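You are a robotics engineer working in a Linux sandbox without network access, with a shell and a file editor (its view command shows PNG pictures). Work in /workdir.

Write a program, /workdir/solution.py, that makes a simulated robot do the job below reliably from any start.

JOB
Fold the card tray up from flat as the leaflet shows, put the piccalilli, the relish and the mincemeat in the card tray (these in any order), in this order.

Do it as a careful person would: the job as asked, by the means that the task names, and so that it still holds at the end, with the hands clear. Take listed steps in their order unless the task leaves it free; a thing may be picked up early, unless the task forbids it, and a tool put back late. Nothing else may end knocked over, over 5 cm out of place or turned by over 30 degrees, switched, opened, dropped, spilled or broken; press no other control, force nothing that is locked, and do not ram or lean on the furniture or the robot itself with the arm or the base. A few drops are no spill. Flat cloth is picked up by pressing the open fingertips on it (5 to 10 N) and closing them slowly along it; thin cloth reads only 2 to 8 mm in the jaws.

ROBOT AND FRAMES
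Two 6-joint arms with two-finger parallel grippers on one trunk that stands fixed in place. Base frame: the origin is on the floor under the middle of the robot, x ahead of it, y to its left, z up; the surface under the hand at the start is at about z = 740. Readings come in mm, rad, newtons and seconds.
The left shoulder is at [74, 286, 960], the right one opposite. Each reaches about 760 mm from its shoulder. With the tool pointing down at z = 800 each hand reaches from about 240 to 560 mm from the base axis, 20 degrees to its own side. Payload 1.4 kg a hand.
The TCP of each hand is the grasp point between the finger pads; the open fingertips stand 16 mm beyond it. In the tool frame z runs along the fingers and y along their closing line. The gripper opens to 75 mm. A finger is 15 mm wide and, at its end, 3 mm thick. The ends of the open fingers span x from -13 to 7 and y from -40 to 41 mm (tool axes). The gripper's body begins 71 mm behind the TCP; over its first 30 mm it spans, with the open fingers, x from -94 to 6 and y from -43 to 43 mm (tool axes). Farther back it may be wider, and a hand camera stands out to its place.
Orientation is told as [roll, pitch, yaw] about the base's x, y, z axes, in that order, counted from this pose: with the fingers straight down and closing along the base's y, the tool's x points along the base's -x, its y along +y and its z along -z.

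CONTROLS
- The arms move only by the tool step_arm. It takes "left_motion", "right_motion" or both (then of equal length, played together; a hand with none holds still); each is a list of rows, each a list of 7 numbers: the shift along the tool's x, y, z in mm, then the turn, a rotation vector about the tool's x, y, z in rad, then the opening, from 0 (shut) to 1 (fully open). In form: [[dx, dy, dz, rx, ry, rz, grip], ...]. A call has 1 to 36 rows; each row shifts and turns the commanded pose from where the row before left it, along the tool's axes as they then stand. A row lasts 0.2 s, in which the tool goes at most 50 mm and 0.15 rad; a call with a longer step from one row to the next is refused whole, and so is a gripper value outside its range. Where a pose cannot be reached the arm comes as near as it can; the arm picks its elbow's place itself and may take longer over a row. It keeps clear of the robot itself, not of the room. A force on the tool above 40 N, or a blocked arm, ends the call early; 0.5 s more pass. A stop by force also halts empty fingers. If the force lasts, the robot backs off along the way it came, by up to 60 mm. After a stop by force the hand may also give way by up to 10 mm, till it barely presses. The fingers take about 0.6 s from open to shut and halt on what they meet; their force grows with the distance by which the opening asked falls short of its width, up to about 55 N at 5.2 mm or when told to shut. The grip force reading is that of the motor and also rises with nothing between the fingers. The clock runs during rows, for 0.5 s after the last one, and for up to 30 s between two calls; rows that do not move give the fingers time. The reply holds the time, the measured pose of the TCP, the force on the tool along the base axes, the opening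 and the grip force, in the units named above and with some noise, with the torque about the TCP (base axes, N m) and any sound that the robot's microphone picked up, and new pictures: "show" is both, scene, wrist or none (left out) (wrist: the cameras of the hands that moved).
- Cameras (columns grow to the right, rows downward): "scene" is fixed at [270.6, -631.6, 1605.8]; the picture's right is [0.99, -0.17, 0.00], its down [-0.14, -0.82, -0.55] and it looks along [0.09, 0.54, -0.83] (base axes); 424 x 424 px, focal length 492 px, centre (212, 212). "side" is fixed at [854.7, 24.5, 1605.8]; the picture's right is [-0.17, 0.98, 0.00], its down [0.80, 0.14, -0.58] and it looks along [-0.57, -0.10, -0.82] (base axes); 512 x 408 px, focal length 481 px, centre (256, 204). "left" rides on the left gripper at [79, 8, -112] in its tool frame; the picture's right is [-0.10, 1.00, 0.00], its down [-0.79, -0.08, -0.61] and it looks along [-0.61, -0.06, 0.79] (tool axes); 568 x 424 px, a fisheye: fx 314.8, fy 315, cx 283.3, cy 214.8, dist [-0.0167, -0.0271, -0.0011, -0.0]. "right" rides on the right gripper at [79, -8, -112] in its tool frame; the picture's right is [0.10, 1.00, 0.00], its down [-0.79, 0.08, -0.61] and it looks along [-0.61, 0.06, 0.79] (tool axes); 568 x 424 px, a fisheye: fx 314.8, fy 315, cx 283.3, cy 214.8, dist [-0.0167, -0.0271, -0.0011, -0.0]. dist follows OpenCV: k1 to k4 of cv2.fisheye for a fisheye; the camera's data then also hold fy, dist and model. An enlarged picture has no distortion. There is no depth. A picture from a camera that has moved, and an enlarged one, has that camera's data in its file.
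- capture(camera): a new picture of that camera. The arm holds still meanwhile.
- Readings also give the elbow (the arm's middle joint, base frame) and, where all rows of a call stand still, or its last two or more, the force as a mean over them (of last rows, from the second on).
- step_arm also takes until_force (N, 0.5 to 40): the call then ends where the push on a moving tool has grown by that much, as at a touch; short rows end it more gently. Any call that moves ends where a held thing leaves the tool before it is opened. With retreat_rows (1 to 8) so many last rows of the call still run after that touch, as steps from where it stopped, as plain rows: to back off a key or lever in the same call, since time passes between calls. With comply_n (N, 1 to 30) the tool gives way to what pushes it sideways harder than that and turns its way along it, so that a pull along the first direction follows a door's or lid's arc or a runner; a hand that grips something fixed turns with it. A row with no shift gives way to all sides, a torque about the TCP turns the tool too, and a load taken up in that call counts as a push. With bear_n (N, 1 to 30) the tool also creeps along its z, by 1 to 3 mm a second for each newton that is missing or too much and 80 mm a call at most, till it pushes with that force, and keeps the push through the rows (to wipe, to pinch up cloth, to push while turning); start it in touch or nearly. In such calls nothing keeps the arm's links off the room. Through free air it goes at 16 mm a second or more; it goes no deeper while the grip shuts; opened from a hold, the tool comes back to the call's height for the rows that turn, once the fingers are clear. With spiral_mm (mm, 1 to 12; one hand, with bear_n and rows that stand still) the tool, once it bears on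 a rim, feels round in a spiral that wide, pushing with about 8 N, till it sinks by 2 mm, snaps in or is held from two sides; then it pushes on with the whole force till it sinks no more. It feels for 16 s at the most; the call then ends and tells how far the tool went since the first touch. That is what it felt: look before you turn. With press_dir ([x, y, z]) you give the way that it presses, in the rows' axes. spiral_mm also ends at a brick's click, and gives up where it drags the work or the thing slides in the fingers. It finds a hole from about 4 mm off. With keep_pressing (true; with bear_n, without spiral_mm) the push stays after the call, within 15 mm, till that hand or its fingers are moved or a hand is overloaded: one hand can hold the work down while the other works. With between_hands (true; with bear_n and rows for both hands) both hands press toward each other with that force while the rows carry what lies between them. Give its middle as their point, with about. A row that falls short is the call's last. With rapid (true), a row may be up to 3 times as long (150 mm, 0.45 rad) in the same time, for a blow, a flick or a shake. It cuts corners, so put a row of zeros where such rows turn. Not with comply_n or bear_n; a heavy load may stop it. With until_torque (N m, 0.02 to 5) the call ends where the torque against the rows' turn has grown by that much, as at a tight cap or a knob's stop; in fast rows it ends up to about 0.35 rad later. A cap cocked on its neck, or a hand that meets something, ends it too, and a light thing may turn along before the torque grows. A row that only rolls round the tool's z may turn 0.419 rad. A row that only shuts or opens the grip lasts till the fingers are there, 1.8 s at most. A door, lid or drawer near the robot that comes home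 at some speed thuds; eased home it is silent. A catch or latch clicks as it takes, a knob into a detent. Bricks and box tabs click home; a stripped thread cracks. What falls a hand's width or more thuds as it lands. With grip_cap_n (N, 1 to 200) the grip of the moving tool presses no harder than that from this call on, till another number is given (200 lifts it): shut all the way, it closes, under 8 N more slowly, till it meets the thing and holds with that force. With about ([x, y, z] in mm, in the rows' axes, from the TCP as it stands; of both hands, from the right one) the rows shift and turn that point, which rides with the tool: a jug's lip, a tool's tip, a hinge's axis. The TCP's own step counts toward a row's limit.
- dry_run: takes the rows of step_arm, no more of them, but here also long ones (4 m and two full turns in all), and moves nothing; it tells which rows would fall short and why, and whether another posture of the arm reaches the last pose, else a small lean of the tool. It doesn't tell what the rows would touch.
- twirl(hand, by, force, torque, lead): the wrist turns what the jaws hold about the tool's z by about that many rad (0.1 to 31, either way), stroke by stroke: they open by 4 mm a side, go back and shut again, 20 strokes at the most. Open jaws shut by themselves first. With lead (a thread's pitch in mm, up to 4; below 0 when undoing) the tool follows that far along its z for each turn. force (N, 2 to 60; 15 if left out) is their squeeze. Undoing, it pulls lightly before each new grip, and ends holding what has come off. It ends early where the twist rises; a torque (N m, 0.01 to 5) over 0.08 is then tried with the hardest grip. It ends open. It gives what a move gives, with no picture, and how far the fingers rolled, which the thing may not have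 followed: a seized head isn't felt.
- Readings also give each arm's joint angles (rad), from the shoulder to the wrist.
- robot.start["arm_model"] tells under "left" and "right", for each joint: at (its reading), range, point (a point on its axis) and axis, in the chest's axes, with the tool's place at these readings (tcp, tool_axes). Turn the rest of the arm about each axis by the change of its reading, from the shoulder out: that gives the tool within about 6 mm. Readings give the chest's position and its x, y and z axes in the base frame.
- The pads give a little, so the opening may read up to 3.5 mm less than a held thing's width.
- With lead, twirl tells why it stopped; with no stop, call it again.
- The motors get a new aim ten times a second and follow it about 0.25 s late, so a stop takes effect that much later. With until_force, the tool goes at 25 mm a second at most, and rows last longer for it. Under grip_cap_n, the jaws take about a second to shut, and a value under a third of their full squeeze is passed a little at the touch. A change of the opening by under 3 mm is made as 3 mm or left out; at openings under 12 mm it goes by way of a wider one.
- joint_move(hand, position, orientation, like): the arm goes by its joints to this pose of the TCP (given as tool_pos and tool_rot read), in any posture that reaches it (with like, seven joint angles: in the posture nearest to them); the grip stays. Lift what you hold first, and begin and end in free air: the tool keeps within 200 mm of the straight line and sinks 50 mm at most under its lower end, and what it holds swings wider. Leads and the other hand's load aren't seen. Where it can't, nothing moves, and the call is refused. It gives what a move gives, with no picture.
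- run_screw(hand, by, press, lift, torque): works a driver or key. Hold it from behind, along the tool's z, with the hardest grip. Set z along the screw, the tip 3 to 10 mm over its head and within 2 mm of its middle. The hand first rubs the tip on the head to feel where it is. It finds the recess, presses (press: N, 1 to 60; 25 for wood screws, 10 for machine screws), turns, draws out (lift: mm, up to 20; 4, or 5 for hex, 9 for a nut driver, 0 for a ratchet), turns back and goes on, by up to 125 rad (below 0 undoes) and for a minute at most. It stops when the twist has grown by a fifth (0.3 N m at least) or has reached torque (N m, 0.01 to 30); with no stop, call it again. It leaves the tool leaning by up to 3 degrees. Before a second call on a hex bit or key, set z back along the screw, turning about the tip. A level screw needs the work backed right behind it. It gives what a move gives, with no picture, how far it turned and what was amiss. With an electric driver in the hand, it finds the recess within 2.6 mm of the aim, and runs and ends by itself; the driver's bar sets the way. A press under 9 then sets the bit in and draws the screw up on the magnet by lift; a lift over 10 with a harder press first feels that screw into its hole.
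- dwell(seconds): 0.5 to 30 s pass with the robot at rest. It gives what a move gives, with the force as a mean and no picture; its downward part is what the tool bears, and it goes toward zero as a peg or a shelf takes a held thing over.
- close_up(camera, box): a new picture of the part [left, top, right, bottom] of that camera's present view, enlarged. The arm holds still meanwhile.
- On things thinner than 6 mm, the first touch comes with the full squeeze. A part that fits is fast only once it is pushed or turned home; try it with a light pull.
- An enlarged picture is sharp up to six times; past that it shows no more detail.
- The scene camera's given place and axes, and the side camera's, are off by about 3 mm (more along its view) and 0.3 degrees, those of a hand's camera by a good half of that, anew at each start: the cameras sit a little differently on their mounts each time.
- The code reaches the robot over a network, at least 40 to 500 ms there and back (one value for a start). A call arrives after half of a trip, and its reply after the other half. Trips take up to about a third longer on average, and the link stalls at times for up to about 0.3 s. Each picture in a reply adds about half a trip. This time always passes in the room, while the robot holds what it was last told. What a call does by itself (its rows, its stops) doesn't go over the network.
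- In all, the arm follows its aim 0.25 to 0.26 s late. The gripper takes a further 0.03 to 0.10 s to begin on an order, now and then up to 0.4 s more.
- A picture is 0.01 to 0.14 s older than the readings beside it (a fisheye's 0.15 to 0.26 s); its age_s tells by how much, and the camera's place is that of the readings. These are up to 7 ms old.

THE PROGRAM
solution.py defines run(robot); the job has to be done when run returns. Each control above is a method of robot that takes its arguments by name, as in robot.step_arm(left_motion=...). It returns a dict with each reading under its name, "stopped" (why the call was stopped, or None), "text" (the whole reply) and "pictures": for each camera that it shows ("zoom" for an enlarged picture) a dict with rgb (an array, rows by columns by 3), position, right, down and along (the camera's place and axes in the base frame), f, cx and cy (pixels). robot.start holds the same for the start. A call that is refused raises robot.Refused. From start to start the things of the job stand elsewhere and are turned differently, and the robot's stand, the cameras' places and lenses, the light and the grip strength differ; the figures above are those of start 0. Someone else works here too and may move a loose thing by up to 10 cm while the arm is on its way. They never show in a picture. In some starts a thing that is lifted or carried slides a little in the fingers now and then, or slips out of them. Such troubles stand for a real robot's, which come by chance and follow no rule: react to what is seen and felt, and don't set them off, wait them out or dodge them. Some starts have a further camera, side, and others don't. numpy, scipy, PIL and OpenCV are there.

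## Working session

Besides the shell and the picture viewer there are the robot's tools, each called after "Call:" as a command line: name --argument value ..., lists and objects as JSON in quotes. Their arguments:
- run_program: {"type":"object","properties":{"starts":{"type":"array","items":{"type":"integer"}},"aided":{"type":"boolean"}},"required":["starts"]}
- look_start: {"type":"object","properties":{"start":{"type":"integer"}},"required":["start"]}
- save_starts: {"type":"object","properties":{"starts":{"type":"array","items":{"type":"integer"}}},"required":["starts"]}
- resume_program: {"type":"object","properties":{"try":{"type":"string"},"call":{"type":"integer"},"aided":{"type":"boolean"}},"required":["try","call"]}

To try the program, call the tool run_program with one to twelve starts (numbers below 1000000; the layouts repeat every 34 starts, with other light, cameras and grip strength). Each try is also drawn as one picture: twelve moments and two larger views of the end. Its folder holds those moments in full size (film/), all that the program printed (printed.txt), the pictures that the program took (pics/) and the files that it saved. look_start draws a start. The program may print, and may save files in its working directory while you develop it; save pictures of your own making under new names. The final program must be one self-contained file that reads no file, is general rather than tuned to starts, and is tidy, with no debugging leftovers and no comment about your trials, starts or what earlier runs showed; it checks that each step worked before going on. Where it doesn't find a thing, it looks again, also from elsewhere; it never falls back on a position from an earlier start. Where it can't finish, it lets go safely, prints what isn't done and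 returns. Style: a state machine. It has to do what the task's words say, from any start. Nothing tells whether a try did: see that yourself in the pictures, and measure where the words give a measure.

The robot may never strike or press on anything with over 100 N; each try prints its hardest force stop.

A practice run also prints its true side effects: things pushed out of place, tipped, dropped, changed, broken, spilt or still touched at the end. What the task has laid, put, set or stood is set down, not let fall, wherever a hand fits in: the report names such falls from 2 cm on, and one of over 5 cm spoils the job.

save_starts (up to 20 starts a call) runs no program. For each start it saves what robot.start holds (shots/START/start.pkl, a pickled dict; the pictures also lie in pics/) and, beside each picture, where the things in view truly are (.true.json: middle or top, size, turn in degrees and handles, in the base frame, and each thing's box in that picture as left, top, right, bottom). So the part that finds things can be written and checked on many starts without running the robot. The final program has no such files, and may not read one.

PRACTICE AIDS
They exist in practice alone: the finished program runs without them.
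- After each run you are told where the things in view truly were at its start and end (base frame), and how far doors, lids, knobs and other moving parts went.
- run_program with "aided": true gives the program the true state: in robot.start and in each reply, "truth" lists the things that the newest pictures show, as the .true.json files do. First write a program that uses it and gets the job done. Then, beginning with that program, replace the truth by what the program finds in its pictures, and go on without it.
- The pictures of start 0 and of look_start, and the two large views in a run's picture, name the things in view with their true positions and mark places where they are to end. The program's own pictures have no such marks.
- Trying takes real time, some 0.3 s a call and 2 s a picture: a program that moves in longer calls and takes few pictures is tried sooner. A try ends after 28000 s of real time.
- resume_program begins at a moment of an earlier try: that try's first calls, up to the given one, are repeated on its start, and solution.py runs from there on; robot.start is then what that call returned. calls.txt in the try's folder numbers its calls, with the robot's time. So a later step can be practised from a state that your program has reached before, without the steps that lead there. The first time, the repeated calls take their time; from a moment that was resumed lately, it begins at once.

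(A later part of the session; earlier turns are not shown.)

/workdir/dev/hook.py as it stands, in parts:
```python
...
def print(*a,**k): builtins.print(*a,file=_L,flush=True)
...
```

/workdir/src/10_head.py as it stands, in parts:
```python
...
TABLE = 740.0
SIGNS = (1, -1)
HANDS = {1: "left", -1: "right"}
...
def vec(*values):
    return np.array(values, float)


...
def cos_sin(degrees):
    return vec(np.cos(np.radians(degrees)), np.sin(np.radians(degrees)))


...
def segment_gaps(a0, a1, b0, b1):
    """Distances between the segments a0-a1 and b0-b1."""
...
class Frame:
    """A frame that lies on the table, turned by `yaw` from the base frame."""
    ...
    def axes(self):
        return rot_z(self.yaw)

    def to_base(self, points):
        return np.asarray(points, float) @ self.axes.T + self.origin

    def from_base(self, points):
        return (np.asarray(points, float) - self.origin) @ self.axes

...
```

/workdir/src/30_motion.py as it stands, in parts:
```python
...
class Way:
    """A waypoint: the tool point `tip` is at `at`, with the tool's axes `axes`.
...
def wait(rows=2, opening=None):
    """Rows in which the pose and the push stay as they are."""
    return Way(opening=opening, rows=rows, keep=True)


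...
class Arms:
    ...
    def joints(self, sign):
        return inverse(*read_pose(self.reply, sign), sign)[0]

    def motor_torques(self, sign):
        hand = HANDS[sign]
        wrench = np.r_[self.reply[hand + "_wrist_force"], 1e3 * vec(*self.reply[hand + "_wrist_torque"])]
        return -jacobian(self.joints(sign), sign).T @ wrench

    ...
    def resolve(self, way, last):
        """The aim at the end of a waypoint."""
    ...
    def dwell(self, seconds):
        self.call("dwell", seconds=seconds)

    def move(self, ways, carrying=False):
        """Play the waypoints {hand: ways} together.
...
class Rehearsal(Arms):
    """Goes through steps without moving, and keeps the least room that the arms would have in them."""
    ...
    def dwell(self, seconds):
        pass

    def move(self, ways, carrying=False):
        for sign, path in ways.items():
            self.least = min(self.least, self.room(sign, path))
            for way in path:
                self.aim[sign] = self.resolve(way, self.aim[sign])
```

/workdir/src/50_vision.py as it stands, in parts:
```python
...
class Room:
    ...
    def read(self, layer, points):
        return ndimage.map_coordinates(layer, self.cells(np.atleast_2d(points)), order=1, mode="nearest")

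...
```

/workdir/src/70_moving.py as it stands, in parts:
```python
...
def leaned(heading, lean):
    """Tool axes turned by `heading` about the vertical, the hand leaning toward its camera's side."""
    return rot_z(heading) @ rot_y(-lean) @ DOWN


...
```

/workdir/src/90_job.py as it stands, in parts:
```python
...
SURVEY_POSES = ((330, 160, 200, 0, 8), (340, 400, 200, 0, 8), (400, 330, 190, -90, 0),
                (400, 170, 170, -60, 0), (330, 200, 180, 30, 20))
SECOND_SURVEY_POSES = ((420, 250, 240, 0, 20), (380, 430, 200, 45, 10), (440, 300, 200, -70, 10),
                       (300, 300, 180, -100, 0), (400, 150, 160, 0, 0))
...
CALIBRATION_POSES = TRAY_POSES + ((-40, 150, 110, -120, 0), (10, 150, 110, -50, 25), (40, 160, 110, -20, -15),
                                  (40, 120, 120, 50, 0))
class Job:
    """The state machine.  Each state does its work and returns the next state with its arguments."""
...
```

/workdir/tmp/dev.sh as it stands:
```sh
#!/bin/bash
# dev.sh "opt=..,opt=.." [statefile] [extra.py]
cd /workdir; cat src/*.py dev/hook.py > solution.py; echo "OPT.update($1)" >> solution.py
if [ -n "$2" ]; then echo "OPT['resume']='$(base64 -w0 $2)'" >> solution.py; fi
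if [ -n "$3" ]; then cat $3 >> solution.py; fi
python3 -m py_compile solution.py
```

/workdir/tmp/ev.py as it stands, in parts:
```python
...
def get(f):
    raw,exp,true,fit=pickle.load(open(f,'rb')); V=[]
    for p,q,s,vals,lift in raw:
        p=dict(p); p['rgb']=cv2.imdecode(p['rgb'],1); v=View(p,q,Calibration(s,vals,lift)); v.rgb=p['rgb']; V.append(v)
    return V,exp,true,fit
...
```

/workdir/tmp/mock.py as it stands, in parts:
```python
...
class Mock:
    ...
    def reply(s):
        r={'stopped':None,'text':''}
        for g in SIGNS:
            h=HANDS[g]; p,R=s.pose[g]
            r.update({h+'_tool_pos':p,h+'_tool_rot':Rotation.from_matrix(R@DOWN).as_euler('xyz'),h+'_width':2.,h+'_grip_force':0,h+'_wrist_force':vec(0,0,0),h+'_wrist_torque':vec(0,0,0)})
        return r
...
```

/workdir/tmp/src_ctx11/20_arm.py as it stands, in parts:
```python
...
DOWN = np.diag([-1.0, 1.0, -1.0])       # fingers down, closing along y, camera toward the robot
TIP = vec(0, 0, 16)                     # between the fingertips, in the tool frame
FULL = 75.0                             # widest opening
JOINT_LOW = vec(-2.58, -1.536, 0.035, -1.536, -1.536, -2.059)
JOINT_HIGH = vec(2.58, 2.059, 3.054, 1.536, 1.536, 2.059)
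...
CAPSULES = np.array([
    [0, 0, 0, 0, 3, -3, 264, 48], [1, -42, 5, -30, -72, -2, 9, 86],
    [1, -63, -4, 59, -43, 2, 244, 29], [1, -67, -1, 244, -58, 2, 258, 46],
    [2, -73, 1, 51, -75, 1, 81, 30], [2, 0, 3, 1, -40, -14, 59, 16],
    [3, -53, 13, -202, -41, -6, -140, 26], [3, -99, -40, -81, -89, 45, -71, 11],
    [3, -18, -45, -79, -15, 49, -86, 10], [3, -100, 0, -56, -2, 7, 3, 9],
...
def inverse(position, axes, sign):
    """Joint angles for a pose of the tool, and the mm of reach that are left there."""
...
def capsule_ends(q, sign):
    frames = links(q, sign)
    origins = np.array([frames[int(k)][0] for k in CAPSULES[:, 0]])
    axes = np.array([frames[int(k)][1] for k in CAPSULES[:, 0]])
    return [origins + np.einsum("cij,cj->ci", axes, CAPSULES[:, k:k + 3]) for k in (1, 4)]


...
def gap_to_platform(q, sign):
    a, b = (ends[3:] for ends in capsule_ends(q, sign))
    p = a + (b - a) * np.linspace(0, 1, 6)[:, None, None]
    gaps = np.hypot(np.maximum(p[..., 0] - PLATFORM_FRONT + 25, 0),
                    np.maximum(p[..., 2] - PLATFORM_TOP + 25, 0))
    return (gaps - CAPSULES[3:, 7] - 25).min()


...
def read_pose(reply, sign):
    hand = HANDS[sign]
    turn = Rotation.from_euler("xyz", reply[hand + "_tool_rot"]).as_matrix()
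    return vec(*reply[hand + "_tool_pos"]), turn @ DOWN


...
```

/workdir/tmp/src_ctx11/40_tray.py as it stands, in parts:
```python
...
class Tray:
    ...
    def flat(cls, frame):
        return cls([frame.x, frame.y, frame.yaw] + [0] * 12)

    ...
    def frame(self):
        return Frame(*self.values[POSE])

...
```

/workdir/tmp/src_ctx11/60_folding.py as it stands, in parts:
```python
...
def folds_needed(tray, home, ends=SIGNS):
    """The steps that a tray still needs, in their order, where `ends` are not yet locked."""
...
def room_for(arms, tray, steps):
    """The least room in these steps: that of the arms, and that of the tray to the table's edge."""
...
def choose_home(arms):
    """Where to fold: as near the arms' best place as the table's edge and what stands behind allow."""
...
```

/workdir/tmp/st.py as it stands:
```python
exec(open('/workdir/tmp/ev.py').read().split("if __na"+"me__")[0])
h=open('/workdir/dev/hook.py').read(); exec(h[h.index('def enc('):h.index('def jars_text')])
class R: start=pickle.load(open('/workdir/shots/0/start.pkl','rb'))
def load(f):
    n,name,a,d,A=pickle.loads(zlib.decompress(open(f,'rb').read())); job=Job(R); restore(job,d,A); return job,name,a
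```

```bash
cd /workdir; cat > tmp/b1.py <<'E'
exec(open('/workdir/tmp/ev.py').read().split("if __name__")[0])
D=pickle.load(open('/workdir/runs/101_start24/probe2.pkl','rb'))
rows=[]
for s,P,R,t in D:
    q,spare=inverse(P,R,s); a,b=capsule_ends(q,s)
    m=re.search(r'short by ([\d.]+) mm',t); short=float(m[1]) if m else 0
    r1='row 1' in t
    # distance from each capsule to vertical column at the shoulder
    lo=vec(60,300*s,0); hi=vec(60,300*s,960)
    g=segment_gaps(a[3:],b[3:],lo[None],hi[None])-CAPSULES[3:,7]
    rows.append((short,r1,g.min(),g.argmin()+3,gap_to_platform(q,s),s,*P.round(),*np.degrees(q).round(),*(b[11]-vec(60,300*s,0)).round()))
rows.sort(key=lambda r:r[2])
for r in rows[:75]: print(' '.join('%5.0f'%x for x in r))
print('...')
for r in rows[75:]:
    if r[0]: print(' '.join('%5.0f'%x for x in r))
E
python3 tmp/b1.py
```

```text
   69     0     3    11    14    -1   192  -242   876    24   -44   156    44     1     3     6    12   951
   57     0    20    11    28    -1   205  -364   876   -26   -39   155    41    -4    -9    16   -26   951
   51     0    29    11     7    -1   175  -387   876   -37   -28   149    48    -2    -9    14   -32   977
   45     0    30    11    13    -1   180  -385   876   -36   -27   148    47     1     6    36    -6   977
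    0     0    38    11    15    -1   199  -317   786    -7     2   154    25    -0     0    48    -4   909
    7     0    45    11     7     1   223   331   786    10    -5   159    15     2     7    47    27   887
   18     0    45    11    33     1   209   311   876     3   -26   148    47     3    15    37    37   977
   28     0    50    11    28     1   206   383   876    26   -35   153    40    -9   -22    57   -18   951
    0     0    51    11    23     1   208   334   786    13     4   151    25    -0     1    58    18   909
   29     0    53    11     7    -1   193  -279   786     8   -13   165    18     5    25    24    58   887
   25     0    55    11    25    -1   196  -318   876    -9   -30   149    50     5    24    41    48   977
   14     0    56    11    46     1   224   237   876   -20   -19   144    44    -2    -8    52   -37   977
   15     0    56    11     7    -1   181  -256   876    12   -45   156    51   -15   -37    36   -60   951
    0     0    58    11    27    -1   210  -318   786   -10     4   152    25    -0    12    65    19   909
    0     0    58    11    36    -1   215  -378   876   -31   -33   152    39   -10   -24    21   -65   951
    0     0    63    11    59     1   240   369   876    24   -27   150    35     7    16    46    57   951
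   16     0    65     7    39     1   200   347   876     2   -31   151    60    -0   112   172   133   999
   26     0    66    11     3    -1   189  -189   786    40    -4   158    15     4    19    20    73   887
    0     0    66    11    36     1   211   294   876    -5   -12   140    52    -0    10    63    20   999
    7     0    68     7    40    -1   215  -317   876     9   -29   150    59    -0  -112   201   -97   999
    0     0    69    11    23    -1   195  -376   876   -26   -11   139    52    -0   -11    47   -50   999
    0     0    69    11    20    -1   195  -302   876     6   -17   143    54    -0   -22    53   -44   999
   18     0    71     7    17    -1   186  -355   876    -5   -32   151    61    -0   -98   129  -147   999
   25     0    71    11     7    -1   190  -267   786    12   -14   165    19     7    34    23    79   887
    4     0    74    11     7    -1   213  -173   786    40     2   152    14     1     3    60    59   887
    0     0    74    11    31    -1   204  -286   876    -0   -15   142    53    -0    19    58    47   999
    0     0    74    11    24    -1   208  -373   786   -22     6   149    25    -0   -16    57   -62   909
    0     0    75    11    41    -1   216  -303   876    -5   -11   139    52    -0    14    70    29   999
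    0     0    75    11    29     1   226   296   786     3     6   148    25    -0   -16    79   -33   909
   14     0    78    11    14     1   202   195   786   -39     9   146    26    -0     9    81   -36   909
   27     0    79     8    21     1   177   246   876   -43   -27   149    58    -0    65   147    33   999
    0     0    79    11     7    -1   238  -401   786   -30     3   150    14    -1    -3    76   -48   887
   22     0    81     8    14    -1   182  -240   876    44   -25   148    57    -0   -68   154   -26   999
    0     0    81    11     7     1   219   210   786   -28    -1   155    15    -5   -24    44   -79   887
    0     0    82    11    72    -1   285  -313   876    -3   -19   145    30     1     2    91     2   951
   24     0    82     8     8    -1   174  -216   876    40   -27   148    58   -12   -85   178   -12   977
    0     0    82    11    71    -1   244  -349   876   -11   -27   149    37    12    28    83    40   951
    0     0    83    11    31    -1   244  -292   786     4    10   144    26    -0    -5    93    -4   909
    0     0    84    11    31     1   245   307   786     1    10   144    26    -0     2    93    10   909
    0     0    86    11    29    -1   195  -326   876   -13   -30   149    51     8    39    67    68   977
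    7     0    87     8    40     1   197   348   876     2   -28   149    58    -0    92   140   140   999
    0     0    90    11    78    -1   259  -359   876   -16   -11   138    42    -3   -13    84   -52   977
   20     0    92    11    11     1   174   155   876   -50    -5   133    51    -0    -8    47   -81   999
    0     0    92    11    58    -1   239  -223   876    22   -14   140    43     5    22    63    79   977
    0     0    93    11    37    -1   207  -300   876    -2   -27   148    50     8    40    64    80   977
    0     0    94    11    35    -1   208  -270   876     4   -14   141    53    -0    28    65    70   999
    0     0    94    11    30     1   240   341   786     9    10   144    26    -0    16    89    54   909
    0     0    95     8    14     1   189   228   876   -26   -26   147    53   -10   -60    32  -135   977
    0     0    95    11    60    -1   239  -234   876    19   -15   141    43     5    25    65    81   977
   29     0    97    11     5    -1   171  -144   876    55    -3   132    51    -0    -0    56    82   999
    0     0    97    11    42    -1   220  -347   876   -10   -10   138    52    -0   -25    71   -70   999
    0     0    98    11    30    -1   228  -194   786    31    13   140    27    -0     4    86    66   909
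    0     0    99     8    26    -1   194  -235   876    23   -26   147    54    11    66    53   147   977
    0     0   100    11    76    -1   286  -229   876    16   -15   143    30    -6   -15   110     3   951
    0     0   100     8    18     1   191   223   876   -16   -19   145    55    -0   -63    67  -143   999
   26     0   101    11    16     1   175   147   876   -55    -3   132    51    -0     8    76   -70   999
    0     0   101    11    37    -1   205  -308   876   -13   -16   143    54    -0    34    84    61   999
    0     0   101    11    33    -1   209  -275   876    12   -26   147    50    -8   -45    84   -71   977
    0     0   102     8    49     1   209   295   876   -17   -20   145    55    -0    63   134    86   999
    0     0   103     8    50    -1   222  -290   876     7   -22   145    55   -12   -81   156  -105   977
    0     0   103    11    36     1   199   117   876   -50   -17   144    31     9    20    99   -55   951
   16     0   104     8    26     1   188   392   876    33   -22   145    59    12   101    85   199   977
    0     0   105    11    74    -1   255  -272   876    10    -2   131    51    -0   -10   108    -2   999
    0     0   105    11    47    -1   212  -390   876   -36    -7   136    51    -0    24   108    -9   999
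    0     0   106    11    19     1   194   444   876    45    -2   131    51    -0    10    57    93   999
    0     0   107    11    80     1   262   272   876    -7   -12   138    43    -6   -27    94   -68   977
    0     0   107    11    23     1   277   373   786    19     8   145    15    -2   -11   116    17   887
    0     0   108     8    53     1   217   257   876    -7   -28   149    49    22    63   118    85   951
    0     0   110    11    80     1   260   206   876   -24    -8   135    41    -4   -20    85   -83   977
    0     0   112     8    36    -1   212  -333   876     0   -16   143    54    -0   -52    94  -105   999
    0     0   114    11    65    -1   235  -407   876   -34     0   129    51    -0    11   111   -41   999
    0     0   114     8     9     1   185   174   876   -54   -21   145    51   -23   -77     2  -179   951
    0     0   115    11    72     1   250   334   876     5    -3   132    51    -0    21   102    60   999
    0     0   115    11    61     1   242   239   876   -13    -4   133    51    -0   -24    91   -76   999
    0     0   115    11    28     1   250   185   786   -32     7   146    16     4    21   123   -21   887
...
   18     0   117     8    16     1   226   255   786   -18    -3   156    25    12    84   192    67   887
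    8     0   123     8    11    -1   222  -233   786    25    -3   156    20   -10   -56   143   -47   887
    4     0   124     8    21    -1   213  -220   786    14     2   153    25    -0    67    99   154   909
   19     0   128     8    10    -1   179  -447   876   -38   -15   142    53    -0   -90    61  -219   999
    5     0   137    11     4     1   273   484   786    41    10   145     1    -1    -1   112    95   861
   11     0   140     8    14    -1   230  -203   786    22     5   148    32   -23  -103   244   -15   861
    4     0   149     8     7    -1   257  -231   786    31     6   148    25    -0   -85   237   -14   909
    9     0   179    11    15    -1   187   -62   876    59    13   114    53    -0    15    60   175   999
   16     0   186     8     8    -1   187   -94   786    48    13   140    27    -0    84    53   262   909
   20     0   221    11     1     1   225    73   786   -60    24   123    33    -0    42   186  -137   909
    4     0   260     8     3    -1   288   -80   786    49    22   125    26    23    75   110   283   861
```

```bash
cd /workdir; cat > tmp/b2.py <<'E'
exec(open('/workdir/tmp/ev.py').read().split("if __name__")[0])
from scipy.optimize import differential_evolution
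D=pickle.load(open('/workdir/runs/101_start24/probe2.pkl','rb'))
PT=[];Y=[];info=[]
for s,P,R,t in D:
    m=re.search(r'short by ([\d.]+) mm',t); short=float(m[1]) if m else 0
    q,spare=inverse(P+vec(short,0,0),R,s); a,b=capsule_ends(q,s)
    p=a+(b-a)*np.linspace(0,1,8)[:,None,None]; p=p*vec(1,s,1)
    PT.append(p[:,3:]); Y.append(short>0); info.append((s,P,R,short,q))
PT=np.array(PT);Y=np.array(Y); rad=CAPSULES[3:,7]
def parts(x):
    front,top,rr,cx,cr,ct,cy=x
    g1=(np.hypot(np.maximum(PT[...,0]-front+rr,0),np.maximum(PT[...,2]-top+rr,0))-rr-rad)
    g2=np.sqrt((PT[...,0]-cx)**2+(PT[...,1]-cy)**2+np.maximum(PT[...,2]-ct,0)**2)-cr-rad
    return g1,g2
def gap(x):
    g1,g2=parts(x); return np.minimum(g1.min((1,2)),g2.min((1,2)))
def loss(x):
    g=gap(x); return np.abs(g[Y]).sum()+np.maximum(-g[~Y],0).sum()
r=differential_evolution(loss,[(140,220),(820,930),(0,60),(0,100),(10,120),(860,1100),(280,320)],seed=0,maxiter=60,popsize=12); print(r.x.round(),r.fun)
g=gap(r.x); g1,g2=parts(r.x)
for i in np.argsort(-abs(g)*(Y|(g<0)))[:25]:
    s,P,R,short,q=info[i]; print(Y[i],round(g[i]),round(g1[i].min()),g1[i].min(0).argmin()+3,round(g2[i].min()),g2[i].min(0).argmin()+3,s,P.round(),short,np.degrees(q).round(),'old',round(gap_to_platform(q,s)))
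E
python3 tmp/b2.py
```

```text
[191. 862.   0.  90.  43. 969. 290.] 333.88231779223804
False -31 -8 10 -31 11 -1 [ 199. -317.  786.] 0 [ -7.   2. 154.  25.  -0.   0.] old 15
False -16 -1 10 -16 11 -1 [ 210. -318.  786.] 0 [-10.   4. 152.  25.  -0.  12.] old 27
True 14 14 9 27 8 1 [197. 348. 876.] 7.0 [  2. -26. 148.  57.  -0.  92.] old 46
False -14 -7 10 -14 11 1 [208. 334. 786.] 0 [ 13.   4. 151.  25.  -0.   1.] old 23
True 13 13 9 28 8 1 [177. 246. 876.] 27.0 [-36. -21. 146.  55.  -0.  72.] old 43
False -11 -11 7 157 8 -1 [ 261. -110.  786.] 0 [ 52.  21. 128.  31.  -0. -64.] old 11
True -11 -11 7 78 8 -1 [ 257. -231.  786.] 4.0 [ 31.   7. 148.  25.  -0. -86.] old 11
True -10 -10 11 83 11 1 [273. 484. 786.] 5.0 [ 40.  11. 144.   1.  -1.  -2.] old 9
True -10 -10 11 191 8 -1 [288. -80. 786.] 4.0 [ 48.  23. 125.  26.  23.  74.] old 6
False -10 -10 11 146 3 1 [299. 144. 786.] 0 [-38.  15. 137.  16. -21. -59.] old 7
False -10 -10 11 75 11 1 [263. 486. 786.] 0 [ 41.   9. 146.   1.  -5. -12.] old 16
False -10 -10 11 167 8 1 [296. 462. 786.] 0 [ 40.  17. 133.  24.  23.  75.] old 21
True -9 15 11 -9 11 1 [223. 331. 786.] 7.0 [ 10.  -4. 157.  14.   1.   7.] old 7
True 9 9 10 46 11 1 [175. 147. 876.] 26.0 [-50.   1. 128.  51.  -0.  13.] old 38
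True 9 9 10 54 7 1 [188. 392. 876.] 16.0 [ 30. -19. 143.  57.  12.  98.] old 40
True -8 47 10 -8 11 -1 [ 192. -242.  876.] 69.0 [ 15. -23. 148.  32.  -2.  -5.] old 71
False -8 -8 10 163 8 -1 [205. -63. 786.] 0 [ 57.  17. 132.  24.  10.  57.] old 7
False -8 -8 10 110 11 -1 [ 200. -126.  786.] 0 [ 50.   7. 146.  19.   9.  48.] old 7
False -8 -8 10 154 8 -1 [195. -67. 786.] 0 [ 58.  16. 134.  24.  10.  60.] old 7
False -8 -8 10 89 11 -1 [ 191. -466.  786.] 0 [-47.  14. 138.  27.  -0. -26.] old 9
True -8 27 10 -8 11 1 [224. 237. 876.] 14.0 [-19. -16. 141.  43.  -1.  -7.] old 60
True -7 -7 8 127 8 -1 [187. -94. 786.] 16.0 [ 45.  15. 138.  28.  -0.  81.] old 23
False -7 -7 11 76 3 1 [278. 301. 786.] 0 [ -6.   1. 153.  12. -20. -55.] old 25
True 7 7 9 76 8 -1 [ 230. -203.  786.] 11.0 [  21.    7.  146.   32.  -23. -105.] old 21
True -7 -7 8 53 8 -1 [ 213. -220.  786.] 4.0 [ 14.   3. 153.  25.  -0.  66.] old 25
```

```bash
cd /workdir; cat runs/101_start24/log.txt | cut -c1-200 | head -30; cat runs/101_start24/calls.txt | head -30 | cut -c1-160; ls runs/101_start24 runs/101_start24/pics; ls runs | tail -5
```

```text
rows 9 elbow steps [ -6.  -7.  -9. -11. -16.] t 3.5
end [20.7 -0.7  3.7] [ 0.2  1.  -2.7 -3.1  0.1  0.6] t 6.1
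[] None
dwell [30.  -2.   1.9] [ 0.2  1.1 -2.4 -5.6  0.1  0.6] t 7.3
dwell [31.1 -2.3  3.3] [ 0.2  1.  -2.4 -5.8  0.   0.5] t 8.3
dwell [31.2 -2.3  3.3] [ 0.2  1.  -2.5 -5.7  0.   0.5] t 9.4
rows 16 elbow steps [ -5.  -5.  -6.  -7. -10.] t 13.9
end [11.5 -1.6  2.7] [-0.1 -1.4  2.  -4.1 -0.1  0.1] t 17.9
[] None
dwell [12.2 -1.8  1.9] [-0.1 -1.   1.5 -3.9 -0.1  0. ] t 19.0
dwell [12.3 -1.8  1.9] [-0.1 -1.   1.4 -3.8 -0.1  0. ] t 20.1
dwell [12.3 -1.8  1.9] [-0.1 -1.   1.4 -3.8 -0.1  0. ] t 21.1
rows 24 elbow steps [-4. -4. -5. -6. -7.] t 25.7
end [12.9 -1.4 -0.6] [ 0.1 -0.8  1.7 -4.3  0.1  0.3] t 31.3
[] None
dwell [14.5 -1.6  1.1] [ 0.1 -0.5  0.8 -4.   0.1  0.3] t 32.4
dwell [14.5 -1.6  1.1] [ 0.1 -0.5  0.8 -4.   0.1  0.3] t 33.5
dwell [14.6 -1.7  1.1] [ 0.  -0.4  0.6 -3.9  0.1  0.3] t 34.5
Not done: the blank was not found; 3 of the jars are not in the tray
end #27 t40 clicks 0
1 2.0 s step_arm
2 2.8 s joint_move
3 3.5 s joint_move
4 6.1 s step_arm
5 6.2 s capture
6 7.3 s dwell
7 8.3 s dwell
8 9.4 s dwell
9 12.3 s step_arm
10 13.1 s joint_move
11 13.9 s joint_move
12 17.9 s step_arm
13 17.9 s capture
14 19.0 s dwell
15 20.1 s dwell
16 21.1 s dwell
17 24.1 s step_arm
18 24.9 s joint_move
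19 25.7 s joint_move
20 31.3 s step_arm
21 31.3 s capture
22 32.4 s dwell
23 33.5 s dwell
24 34.5 s dwell
25 38.7 s step_arm
26 39.5 s joint_move
27 40.2 s joint_move
28 40.3 s dry_run
29 40.4 s dry_run
30 40.4 s dry_run
runs/101_start24:
calls.txt
film
film.png
log.txt
pics
printed.txt
probe2.pkl
solution.py

runs/101_start24/pics:
000_left.json
000_left.png
000_right.json
000_right.png
000_scene.json
000_scene.png
000_side.json
000_side.png
006_right.json
006_right.png
016_right.json
016_right.png
026_right.json
026_right.png
098_start31
098_start32
099_start24
100_start24
101_start24
```

```bash
cd /workdir; cat > dev/x23.py <<'E'
def probe(self):
    a=self.arms; a.frame=Frame()
    def show(t,s):
        h=HANDS[s]; q=np.array(a.reply[h+'_joint angles'])[[0,1,3,4,5,6]]; c=inverse(*a.aim[s].command,s)[0]
        print(t,s,'dp',(read_pose(a.reply,s)[0]-a.aim[s].command[0]).round(0),'dq',np.degrees(a.joints(s)-c).round(1),'qc',np.degrees(c)[1:4].round(),'qr',np.degrees(q)[1:4].round(1),'tq',(a.motor_torques(s)[1:4]/1e3).round(2))
    def at(s,swing,heading,z,spare):
        R=leaned(s*heading,0)
        for r in np.arange(330,600,1.):
            P=vec(60,300*s,TABLE+z)+r*vec(*cos_sin(s*swing),0)
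            if inverse(P,R,s)[1]<spare: break
        return Way(P-vec(0,0,TABLE),R,FULL,1,np.zeros(3))
    for swing,heading,z in ((50,-45,136),(50,30,136),(10,-45,136),(10,-45,260)):
        for spare in (40,22,15,8):
            a.move({s:[Way((350,s*300,200),DOWN,FULL),wait(2)] for s in SIGNS})
            a.move({s:[at(s,swing,heading,z,spare),wait(3)] for s in SIGNS}); a.dwell(1)
            for s in SIGNS: show('%d %d %d sp%d'%(swing,heading,z,spare),s)
    return None
Job.survey=probe
E
tmp/dev.sh "" "" dev/x23.py
```

```text
(no output)
```

Call:
run_program --starts '[24]' --aided true

```text
start 24: the program ran to its end; ended at 2313 s after 880 calls; force stops 0; side effects: none; picture: runs/102_start24/film.png
truly, at the start (base frame, mm): card tray middle [491.0, -94.0, 741.0], turned -84.0 degrees; piccalilli middle [312.0, 157.0, 775.0], turned -109.0 degrees; card tray inside top [495.0, -94.0, 743.0], turned -84.0 degrees; relish middle [342.0, -372.0, 775.0], turned 16.0 degrees; mincemeat middle [574.0, -359.0, 775.0], turned -147.0 degrees; card tray right front ear middle [427.0, -236.0, 741.0], turned to 0.0 degrees (shut 90.0, open 0.0); card tray right inner wall middle [512.0, -285.0, 741.0], turned to -0.0 degrees (shut 90.0, open 0.0); card tray right wall top middle [509.0, -258.0, 741.0], turned to -0.0 degrees (shut 90.0, open 0.0); card tray left front ear middle [398.0, 31.0, 741.0], turned to -0.0 degrees (shut 90.0, open 0.0); card tray right outer wall middle [506.0, -231.0, 741.0], turned to 0.0 degrees (shut 90.0, open 0.0); card tray front wall middle [411.0, -103.0, 741.0], turned to -0.0 degrees (shut 90.0, open 0.0); card tray left wall top middle [473.0, 70.0, 741.0], turned to -0.0 degrees (shut 90.0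, open 0.0); card tray left outer wall middle [476.0, 43.0, 741.0], turned to 0.0 degrees (shut 90.0, open 0.0); card tray left inner wall middle [470.0, 96.0, 741.0], turned to -0.0 degrees (shut 90.0, open 0.0); card tray right back ear middle [584.0, -219.0, 741.0], turned to -0.0 degrees (shut 90.0, open 0.0); card tray left back ear middle [555.0, 48.0, 741.0], turned to 0.0 degrees (shut 90.0, open 0.0)
truly, at the end (base frame, mm): card tray middle [491.0, -94.0, 741.0], turned -84.0 degrees; piccalilli middle [312.0, 157.0, 775.0], turned -109.0 degrees; card tray inside top [495.0, -94.0, 743.0], turned -84.0 degrees; relish middle [342.0, -372.0, 775.0], turned 16.0 degrees; mincemeat middle [574.0, -359.0, 775.0], turned -147.0 degrees; card tray right front ear middle [427.0, -236.0, 741.0], turned to 0.0 degrees (shut 90.0, open 0.0); card tray right inner wall middle [512.0, -285.0, 741.0], turned to -0.0 degrees (shut 90.0, open 0.0); card tray right wall top middle [509.0, -258.0, 741.0], turned to -0.0 degrees (shut 90.0, open 0.0); card tray right outer wall middle [506.0, -231.0, 741.0], turned to 0.0 degrees (shut 90.0, open 0.0); card tray front wall middle [411.0, -103.0, 741.0], turned to -0.0 degrees (shut 90.0, open 0.0); card tray left inner wall middle [470.0, 96.0, 741.0], turned to -0.0 degrees (shut 90.0, open 0.0); card tray right back ear middle [584.0, -219.0, 741.0], turned to -0.0 degrees (shut 90.0, open 0.0); card tray left wall top middle [473.0, 70.0, 741.0], turned to -0.0 degrees (shut 90.0, open 0.0); card tray left front ear middle [398.0, 31.0, 741.0], turned to -0.0 degrees (shut 90.0, open 0.0); card tray left outer wall middle [476.0, 43.0, 741.0], turned to 0.0 degrees (shut 90.0, open 0.0); card tray back wall middle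 [571.0, -85.0, 741.0], turned to -0.0 degrees (shut 90.0, open 0.0)
truly, parts that move: card tray right front ear turns from 90 (shut) to 0 (open) degrees: 0 at the start, 0 to 0 on the way, 0 at the end; card tray right inner wall turns from 90 (shut) to 0 (open) degrees: -0 at the start, -0 to -0 on the way, -0 at the end; card tray right wall top turns from 90 (shut) to 0 (open) degrees: -0 at the start, -0 to -0 on the way, -0 at the end; card tray left front ear turns from 90 (shut) to 0 (open) degrees: -0 at the start, -0 to -0 on the way, -0 at the end; card tray right outer wall turns from 90 (shut) to 0 (open) degrees: 0 at the start, 0 to 0 on the way, 0 at the end; card tray front wall turns from 90 (shut) to 0 (open) degrees: -0 at the start, -0 to -0 on the way, -0 at the end; card tray left wall top turns from 90 (shut) to 0 (open) degrees: -0 at the start, -0 to -0 on the way, -0 at the end; card tray left outer wall turns from 90 (shut) to 0 (open) degrees: 0 at the start, 0 to 0 on the way, 0 at the end
```

```bash
cd /workdir; head -c 5000 runs/102_start24/log.txt; wc runs/102_start24/log.txt
```

```text
50 -45 136 sp40 1 dp [-0.  1. -0.] dq [-0.  -0.   0.1 -0.2 -0.3 -0.3] qc [49. 59. 72.] qr [48.8 59.  72. ] tq [-0.6 -1.7 -1.6]
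50 -45 136 sp40 -1 dp [-2.  1. -1.] dq [-0.  -0.7  1.5 -0.9  0.1  0.3] qc [49. 59. 72.] qr [48.1 60.4 71.4] tq [0.1 0.5 0.5]
50 -45 136 sp22 1 dp [-0.  1. -0.] dq [ 0.   0.   0.1 -0.2 -0.3 -0.2] qc [55. 47. 78.] qr [55.3 47.3 77.3] tq [-1.1 -2.2 -2. ]
50 -45 136 sp22 -1 dp [-3. -0.  2.] dq [-0.2 -1.1  1.7 -1.   0.1  0.2] qc [55. 47. 78.] qr [54.2 48.8 76.6] tq [-1.  -2.1 -1.9]
50 -45 136 sp15 1 dp [ 1.  1. -1.] dq [ 0.   0.1  0.1 -0.5 -0.1 -0.2] qc [59. 41. 81.] qr [58.8 40.8 80.1] tq [-1.4 -2.2 -2. ]
50 -45 136 sp15 -1 dp [-2.  1. -3.] dq [-0.  -0.5  1.6 -0.8 -0.   0.3] qc [59. 41. 81.] qr [58.2 42.2 79.8] tq [-1.2 -0.7 -0.1]
50 -45 136 sp8 1 dp [-1. -0. -4.] dq [ 0.1 -0.2  1.2 -0.8  0.  -0.4] qc [63. 33. 84.] qr [62.4 34.4 83.4] tq [0.9 1.6 1.7]
50 -45 136 sp8 -1 dp [ 13. -15.   2.] dq [-0.1 -0.5  0.7 -5.3  0.1  0.4] qc [63. 33. 84.] qr [61.9 34.4 78.6] tq [-2.3 -3.  -2.4]
50 30 136 sp40 1 dp [ 1.  1. -0.] dq [-0.1  0.  -0.  -0.3 -0.2 -0.2] qc [49. 59. 72.] qr [49.  58.6 72.1] tq [-0.9 -1.8 -1.4]
50 30 136 sp40 -1 dp [-0. -0. -2.] dq [ 0.   0.2  0.1 -0.2  0.1  0.1] qc [49. 59. 72.] qr [49.1 59.  72. ] tq [0.5 1.5 1.4]
50 30 136 sp22 1 dp [-0. -1. -4.] dq [-0.   0.   0.8 -0.7  0.1 -0.1] qc [55. 47. 78.] qr [55.5 47.6 77.1] tq [0.5 1.7 1.8]
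50 30 136 sp22 -1 dp [ 1. -1.  1.] dq [ 0.  -0.2  0.1 -0.5  0.1  0.2] qc [55. 47. 78.] qr [55.3 46.9 77.3] tq [-0.8 -1.4 -1.3]
50 30 136 sp15 1 dp [-0. -0.  1.] dq [-0.  -0.2  0.3 -0.1 -0.3 -0.4] qc [58. 41. 80.] qr [58.1 41.6 80.1] tq [-1. -2. -2.]
50 30 136 sp15 -1 dp [-1. -1.  0.] dq [-0.1 -0.4  0.5 -0.5  0.1 -0. ] qc [58. 41. 80.] qr [58.  41.8 79.8] tq [-0.9 -1.3 -1.1]
50 30 136 sp8 1 dp [ 2. -0. -0.] dq [-0.2  0.4 -0.8  0.3 -0.2 -0.5] qc [63. 33. 84.] qr [63.3 31.9 84.7] tq [-0.9 -1.6 -1.6]
50 30 136 sp8 -1 dp [  9. -12.  -2.] dq [-0.1 -1.2  2.3 -5.1  0.1  0.1] qc [63. 33. 84.] qr [61.6 35.2 79.2] tq [-1.6 -2.4 -2.1]
10 -45 136 sp40 1 dp [ 0. -2. -0.] dq [-0.2 -0.2  0.4 -0.3  0.  -0.4] qc [49. 59. 72.] qr [48.7 59.1 72.1] tq [-0.4 -0.9 -0.7]
10 -45 136 sp40 -1 dp [ 2. -0.  2.] dq [-0.  -0.  -0.4  0.  -0.   0.3] qc [49. 59. 72.] qr [48.9 58.3 72.4] tq [-0.7 -1.8 -1.5]
10 -45 136 sp22 1 dp [ 0. -0.  1.] dq [-0.  -0.4  0.4 -0.4 -0.1 -0.4] qc [55. 47. 78.] qr [55.  47.4 77.2] tq [-1.4 -2.1 -1.7]
10 -45 136 sp22 -1 dp [1. 0. 1.] dq [ 0.   0.1 -0.5  0.1 -0.   0.5] qc [55. 47. 78.] qr [55.7 46.1 78. ] tq [-1.3 -2.2 -1.9]
10 -45 136 sp15 1 dp [-1. -1.  0.] dq [-0.1 -0.9  1.6 -0.8  0.  -0.2] qc [58. 41. 80.] qr [57.6 42.8 79.5] tq [0.7 1.1 1. ]
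10 -45 136 sp15 -1 dp [ 4. -1.  1.] dq [-0.1 -0.5  0.6 -1.4  0.   0.2] qc [58. 41. 80.] qr [57.9 41.9 79. ] tq [-1.4 -2.5 -2.2]
10 -45 136 sp8 1 dp [-1. -1. -3.] dq [-0.1 -0.1  0.9 -0.5  0.  -0.1] qc [63. 33. 84.] qr [62.7 33.8 83.8] tq [0.9 1.8 2. ]
10 -45 136 sp8 -1 dp [46. -2.  0.] dq [ 0.2  0.9 -1.9 -9.6  0.1  0.5] qc [63. 33. 84.] qr [63.7 30.9 74.8] tq [-2.2 -2.6 -1.9]
10 -45 260 sp40 1 dp [ 0. -0. -1.] dq [-0.  -0.3  0.8 -0.7  0.  -0.2] qc [32. 59. 87.] qr [31.8 59.4 86.8] tq [-0.5 -1.1 -0.9]
10 -45 260 sp40 -1 dp [15. -2.  0.] dq [-0.1 -0.3  0.3 -3.8  0.1  0.1] qc [32. 59. 87.] qr [31.8 58.9 83.7] tq [-0.2 -0.1  0.4]
probe: a pose is out of the left arm's reach
@40 t109 recover
50 -45 136 sp40 1 dp [ 0.  1. -1.] dq [-0.1  0.   0.3 -0.5 -0.2 -0.5] qc [49. 59. 72.] qr [48.9 59.1 71.9] tq [ 0.  -0.5 -0.5]
50 -45 136 sp40 -1 dp [-1. -0.  1.] dq [-0.  -0.5  0.7 -0.5  0.1  0.3] qc [49. 59. 72.] qr [48.3 59.8 71.6] tq [ 0.3 -0.1 -0.3]
50 -45 136 sp22 1 dp [ 2.  1. -1.] dq [-0.2  0.6 -0.8  0.  -0.1 -0.4] qc [55. 47. 78.] qr [55.8 46.3 77.6] tq [-1.3 -2.2 -1.9]
50 -45 136 sp22 -1 dp [ 0. -1.  1.] dq [-0.  -0.2  0.2 -0.4  0.1  0.4] qc [55. 47. 78.] qr [55.  47.4 77.1] tq [-1.  -2.2 -2. ]
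50 -45 136 sp15 1 dp [-2.  0. -0.] dq [ 0.1 -0.9  1.9 -1.2 -0.3 -0.5] qc [59. 41. 81.] qr [57.9 42.3 79.6] tq [-1.1 -2.1 -2. ]
50 -45 136 sp15 -1 dp [ 1. -1.  2.] dq [-0.  -0.4  0.3 -0.4  0.   0.5] qc [59. 41. 81.] qr [58.3 40.9 80.2] tq [-0.7 -1.6 -1.7]
50 -45 136 sp8 1 dp [-2.  0.  0.] dq [ 0.2 -1.1  2.1 -1.1 -0.2 -0.1] qc [63. 33. 84.] qr [61.5 35.3 83. ] tq [-1.3 -1.9 -1.7]
50 -45 136 sp8 -1 dp [ 20. -24.   3.] dq [-0.3  0.6 -1.4 -6.5  0.1  0.1] qc [63. 33. 84.] qr [63.2 31.9 77.7] tq [-2.4 -2.9 -2.3]
50 30 136 sp40 1 dp [ 1. -1. -0.] dq [-0.2 -0.3  0.5 -0.5 -0.1 -0.3] qc [49. 59. 72.] qr [48.6 59.4 71.8] tq [-0.8 -1.8 -1.5]
50 30 136 sp40 -1 dp [-0. -1.  1.] dq [-0.1 -0.6  0.8 -0.7  0.1  0.1] qc [49. 59. 72.] qr [48.3 59.5 71.7] tq [-1.1 -2.  -1.5]
50 30 136 sp22 1 dp [ 1. -0.  1.] dq [-0.2 -0.3  0.4 -0.4 -0.2 -0.3] qc [55. 47. 78.] qr [55.1 47.3 77.3] tq [-0.8 -1.6 -1.5]
50 30 136 sp22 -1 dp [-2. -1.  2.] dq [-0.2 -1.   1.4 -0.9  0.1 -0.1] qc [55. 47. 78.] qr [54.5 48.2 76.9] tq [-1.1 -2.2 -2. ]
50 30 136 sp15 1 dp [-0. -1. -2.] dq [-0.1 -0.5  1.3 -0.9 -0.3 -0.3] qc [58. 41. 80.] qr [57.9 42.5 79.4] tq [-0.8 -1.6 -1.5]
50  589 16077 70467 runs/102_start24/log.txt
```

```bash
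cd /workdir
cat > tmp/j1.py <<'E'
exec(open('/workdir/tmp/st.py').read())
import glob
for name,poses,fr in (('survey',SURVEY_POSES,Frame()),('second',SECOND_SURVEY_POSES,Frame()),('cal',CALIBRATION_POSES,Frame(392,-10,-11))):
    for x,y,z,h,l in poses:
        o=[]
        for s in SIGNS:
            R=fr.axes@leaned(s*h,l); P=fr.to_base((x,s*y,z))-R@TIP; o.append(np.degrees(inverse(P,R,s)[0])[3:].round())
        print(name,(x,y,z,h,l),*o)
class Reh(Rehearsal):
    def move(self,ways,carrying=False):
        for s,path in ways.items():
            for w in path:
                a=self.aim[s]=self.resolve(w,self.aim[s]); q=self.calibration[s].joints(a.position,a.axes)[0]+self.calibration[s].values[:6]
                m=np.degrees(np.minimum(JOINT_HIGH-q,q-JOINT_LOW)); k=m.argmin(); key=self.label
                if m[k]<self.worst.get(key,(99,))[0]: self.worst[key]=(round(m[k],1),k+1,s,round(np.degrees(q[k])),self.frame.from_base(a.position).round().astype(int).tolist())
for run in sorted(glob.glob('/workdir/runs/098_*'))+sorted(glob.glob('/workdir/runs/095_*'))[:3]:
    job,_,_=load(sorted(glob.glob(run+'/state*.pkl'))[-1]); r=Reh(job.arms,job.home); r.worst={}; tray=Tray.flat(job.home)
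    for step,*a in folds_needed(Tray.flat(job.home),job.home):
        r.label=(step.__name__,*[x for x in a if not isinstance(x,Frame)]); tray=step(r,tray,*a)
    print(run[-12:],astuple(job.home),[np.degrees(job.arms.calibration[s].values[3:6]).round(1).tolist() for s in SIGNS])
    for k,v in r.worst.items():
        if v[0]<4: print('     ',k,v)
E
python3 tmp/j1.py
```

```text
survey (330, 160, 200, 0, 8) [ 64.  -3. -26.] [64.  3. 26.]
survey (340, 400, 200, 0, 8) [64.  3. 18.] [ 64.  -3. -18.]
survey (400, 330, 190, -90, 0) [70. -0. 88.] [ 70.  -0. -88.]
survey (400, 170, 170, -60, 0) [71. -0. 35.] [ 71.  -0. -35.]
survey (330, 200, 180, 30, 20) [ 54. -16. -52.] [54. 16. 52.]
second (420, 250, 240, 0, 20) [60. -3. -8.] [60.  3.  8.]
second (380, 430, 200, 45, 10) [ 64.  -4. -22.] [64.  4. 22.]
second (440, 300, 200, -70, 10) [72.  9. 68.] [ 72.  -9. -68.]
second (300, 300, 180, -100, 0) [66. -0. 89.] [ 66.  -0. -89.]
second (400, 150, 160, 0, 0) [ 70.  -0. -21.] [70. -0. 21.]
cal (-25, 140, 165, 0, 0) [ 72.  -0. -14.] [65. -0. 36.]
cal (0, 150, 180, -90, 0) [74. -0. 71.] [ 69.  -0. -48.]
cal (-40, 150, 110, -120, 0) [53. -0. 98.] [ 51.  -0. -71.]
cal (10, 150, 110, -50, 25) [33. 16. 38.] [ 24.  -7. -15.]
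cal (40, 160, 110, -20, -15) [105.  -2.   7.] [81. -2.  9.]
cal (40, 120, 120, 50, 0) [ 70.  -0. -61.] [59. -0. 80.]Traceback (most recent call last):
  File "/workdir/tmp/j1.py", line 17, in <module>
    job,_,_=load(sorted(glob.glob(run+'/state*.pkl'))[-1]); r=Reh(job.arms,job.home); r.worst={}; tray=Tray.flat(job.home)
            ~~~~^^^^^^^^^^^^^^^^^^^^^^^^^^^^^^^^^^^^^^^^^^
  File "<string>", line 5, in load
  File "<string>", line 1604, in __init__
  File "<string>", line 308, in __init__
AttributeError: 'numpy.ndarray' object has no attribute 'start'. Did you mean: 'sort'?
```

```bash
cd /workdir; sed -i 's/class R: start/class RobotStub: start/; s/Job(R)/Job(RobotStub)/' tmp/st.py; python3 tmp/j1.py | tail -n +17
```

```text
/098_start18 (392, -10, -11) [[2.3, -3.1, -2.1], [-3.7, 1.1, 0.0]]
/098_start19 (356, -80, -8) [[-0.5, -0.6, -0.8], [0.8, -2.8, 0.3]]
/098_start22 (392, -10, -11) [[1.9, -0.4, -3.0], [-1.4, -2.1, 1.0]]
/098_start23 (380, -10, -11) [[-0.3, -0.2, 0.6], [2.4, -0.7, 2.6]]
/098_start24 (392, -10, -11) [[0.4, -4.2, -2.7], [3.6, -0.3, 3.5]]
      ('fold_ear', 1, 1) (np.float64(2.9), np.int64(4), 1, 85, [67, 146, 101])
/098_start25 (392, -10, -11) [[1.1, -0.8, -0.0], [-2.7, -1.8, -3.3]]
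/098_start27 (392, -45, -11) [[-3.0, 0.1, 0.4], [0.7, -2.1, 3.3]]
      ('fold_ear', 1, 1) (np.float64(3.1), np.int64(4), 1, 85, [63, 146, 101])
/098_start28 (392, -10, -11) [[3.9, -2.0, -2.7], [-0.5, -0.6, -5.7]]
/098_start31 (392, -10, -11) [[1.5, -1.2, 3.0], [4.5, 3.0, -1.8]]
/098_start32 (392, -10, -11) [[-0.8, -0.4, -0.1], [4.0, 0.2, 1.4]]
      ('fold_ear', 1, 1) (np.float64(3.3), np.int64(4), 1, 85, [67, 146, 101])
s/095_start0 (392, -10, -11) [[-0.1, 2.0, 1.6], [1.3, 1.5, 5.3]]
/095_start12 (392, -10, -11) [[-4.9, 1.2, -1.7], [-0.7, 1.6, -1.4]]
/095_start13 (392, 25, -11) [[-2.9, 2.3, -1.9], [4.0, 1.9, 1.6]]
```

```bash
cd /workdir; cp -r src tmp/src_ctx12; cat > tmp/j2.py <<'E'
exec(open('/workdir/tmp/st.py').read())
import glob,sys
from multiprocessing import Pool
def f(run):
    job,_,_=load(sorted(glob.glob(run+'/state*.pkl'))[-1]); t=time.time(); home=choose_home(job.arms); t=time.time()-t
    b=Tray.flat(home); out=[]; tray=b
    for fold in folds_needed(b,home):
        r=room_for(job.arms,tray,[fold]); tray=fold[0](Rehearsal(job.arms,home),tray,*fold[1:])
        if r<8: out.append('%s%s:%.0f'%(fold[0].__name__,[x for x in fold[1:] if not isinstance(x,Frame)],r))
    return run[-12:]+str((astuple(job.home),astuple(home),round(t)))+' '.join(out)
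if __name__=='__main__':
    for l in Pool(4).map(f,sorted(glob.glob('/workdir/runs/098_*'))+sorted(glob.glob('/workdir/runs/095_*'))): print(l)
E
head -20 tmp/ev.py; nproc; python3 tmp/j2.py > tmp/j2_before.txt; cat tmp/j2_before.txt
```

```text
import sys,pickle,zlib,glob,re,os
src=''.join(open(f).read() for f in sorted(glob.glob('/workdir/src/*.py')))
exec(src)
for f in os.environ.get('X','').split(): exec(open(f).read())
np.set_printoptions(precision=1,suppress=True,linewidth=200)
def looks(pat):
    for d in sorted(glob.glob('/workdir/runs/'+pat)):
        steps=[(int(m[1]),m[2]) for m in re.finditer(r'^@(\d+) t\d+ (.*)',open(d+'/log.txt').read(),re.M)]
        for f in sorted(glob.glob(d+'/look*.pkl')):
            n=int(f[-7:-4]); lab=[s for k,s in steps if k<n]
            yield f,(lab[-1] if lab else '')
def get(f):
    raw,exp,true,fit=pickle.load(open(f,'rb')); V=[]
    for p,q,s,vals,lift in raw:
        p=dict(p); p['rgb']=cv2.imdecode(p['rgb'],1); v=View(p,q,Calibration(s,vals,lift)); v.rgb=p['rgb']; V.append(v)
    return V,exp,true,fit
if __name__=='__main__':
    res=collections.defaultdict(list)
    for pat in ('087*','093*'):
      for f,lab in looks(pat):
2multiprocessing.pool.RemoteTraceback: 
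"""
Traceback (most recent call last):
  File "/workdir/tmp/j2.py", line 5, in f
    job,_,_=load(sorted(glob.glob(run+'/state*.pkl'))[-1]); t=time.time(); home=choose_home(job.arms); t=time.time()-t
                                                              ^^^^
NameError: name 'time' is not defined. Did you forget to import 'time'?
"""

The above exception was the direct cause of the following exception:

Traceback (most recent call last):
  File "/workdir/tmp/j2.py", line 12, in <module>
    for l in Pool(4).map(f,sorted(glob.glob('/workdir/runs/098_*'))+sorted(glob.glob('/workdir/runs/095_*'))): print(l)
             ~~~~~~~~~~~^^^^^^^^^^^^^^^^^^^^^^^^^^^^^^^^^^^^^^^^^^^^^^^^^^^^^^^^^^^^^^^^^^^^^^^^^^^^^^^^^^^^^
NameError: name 'time' is not defined
```

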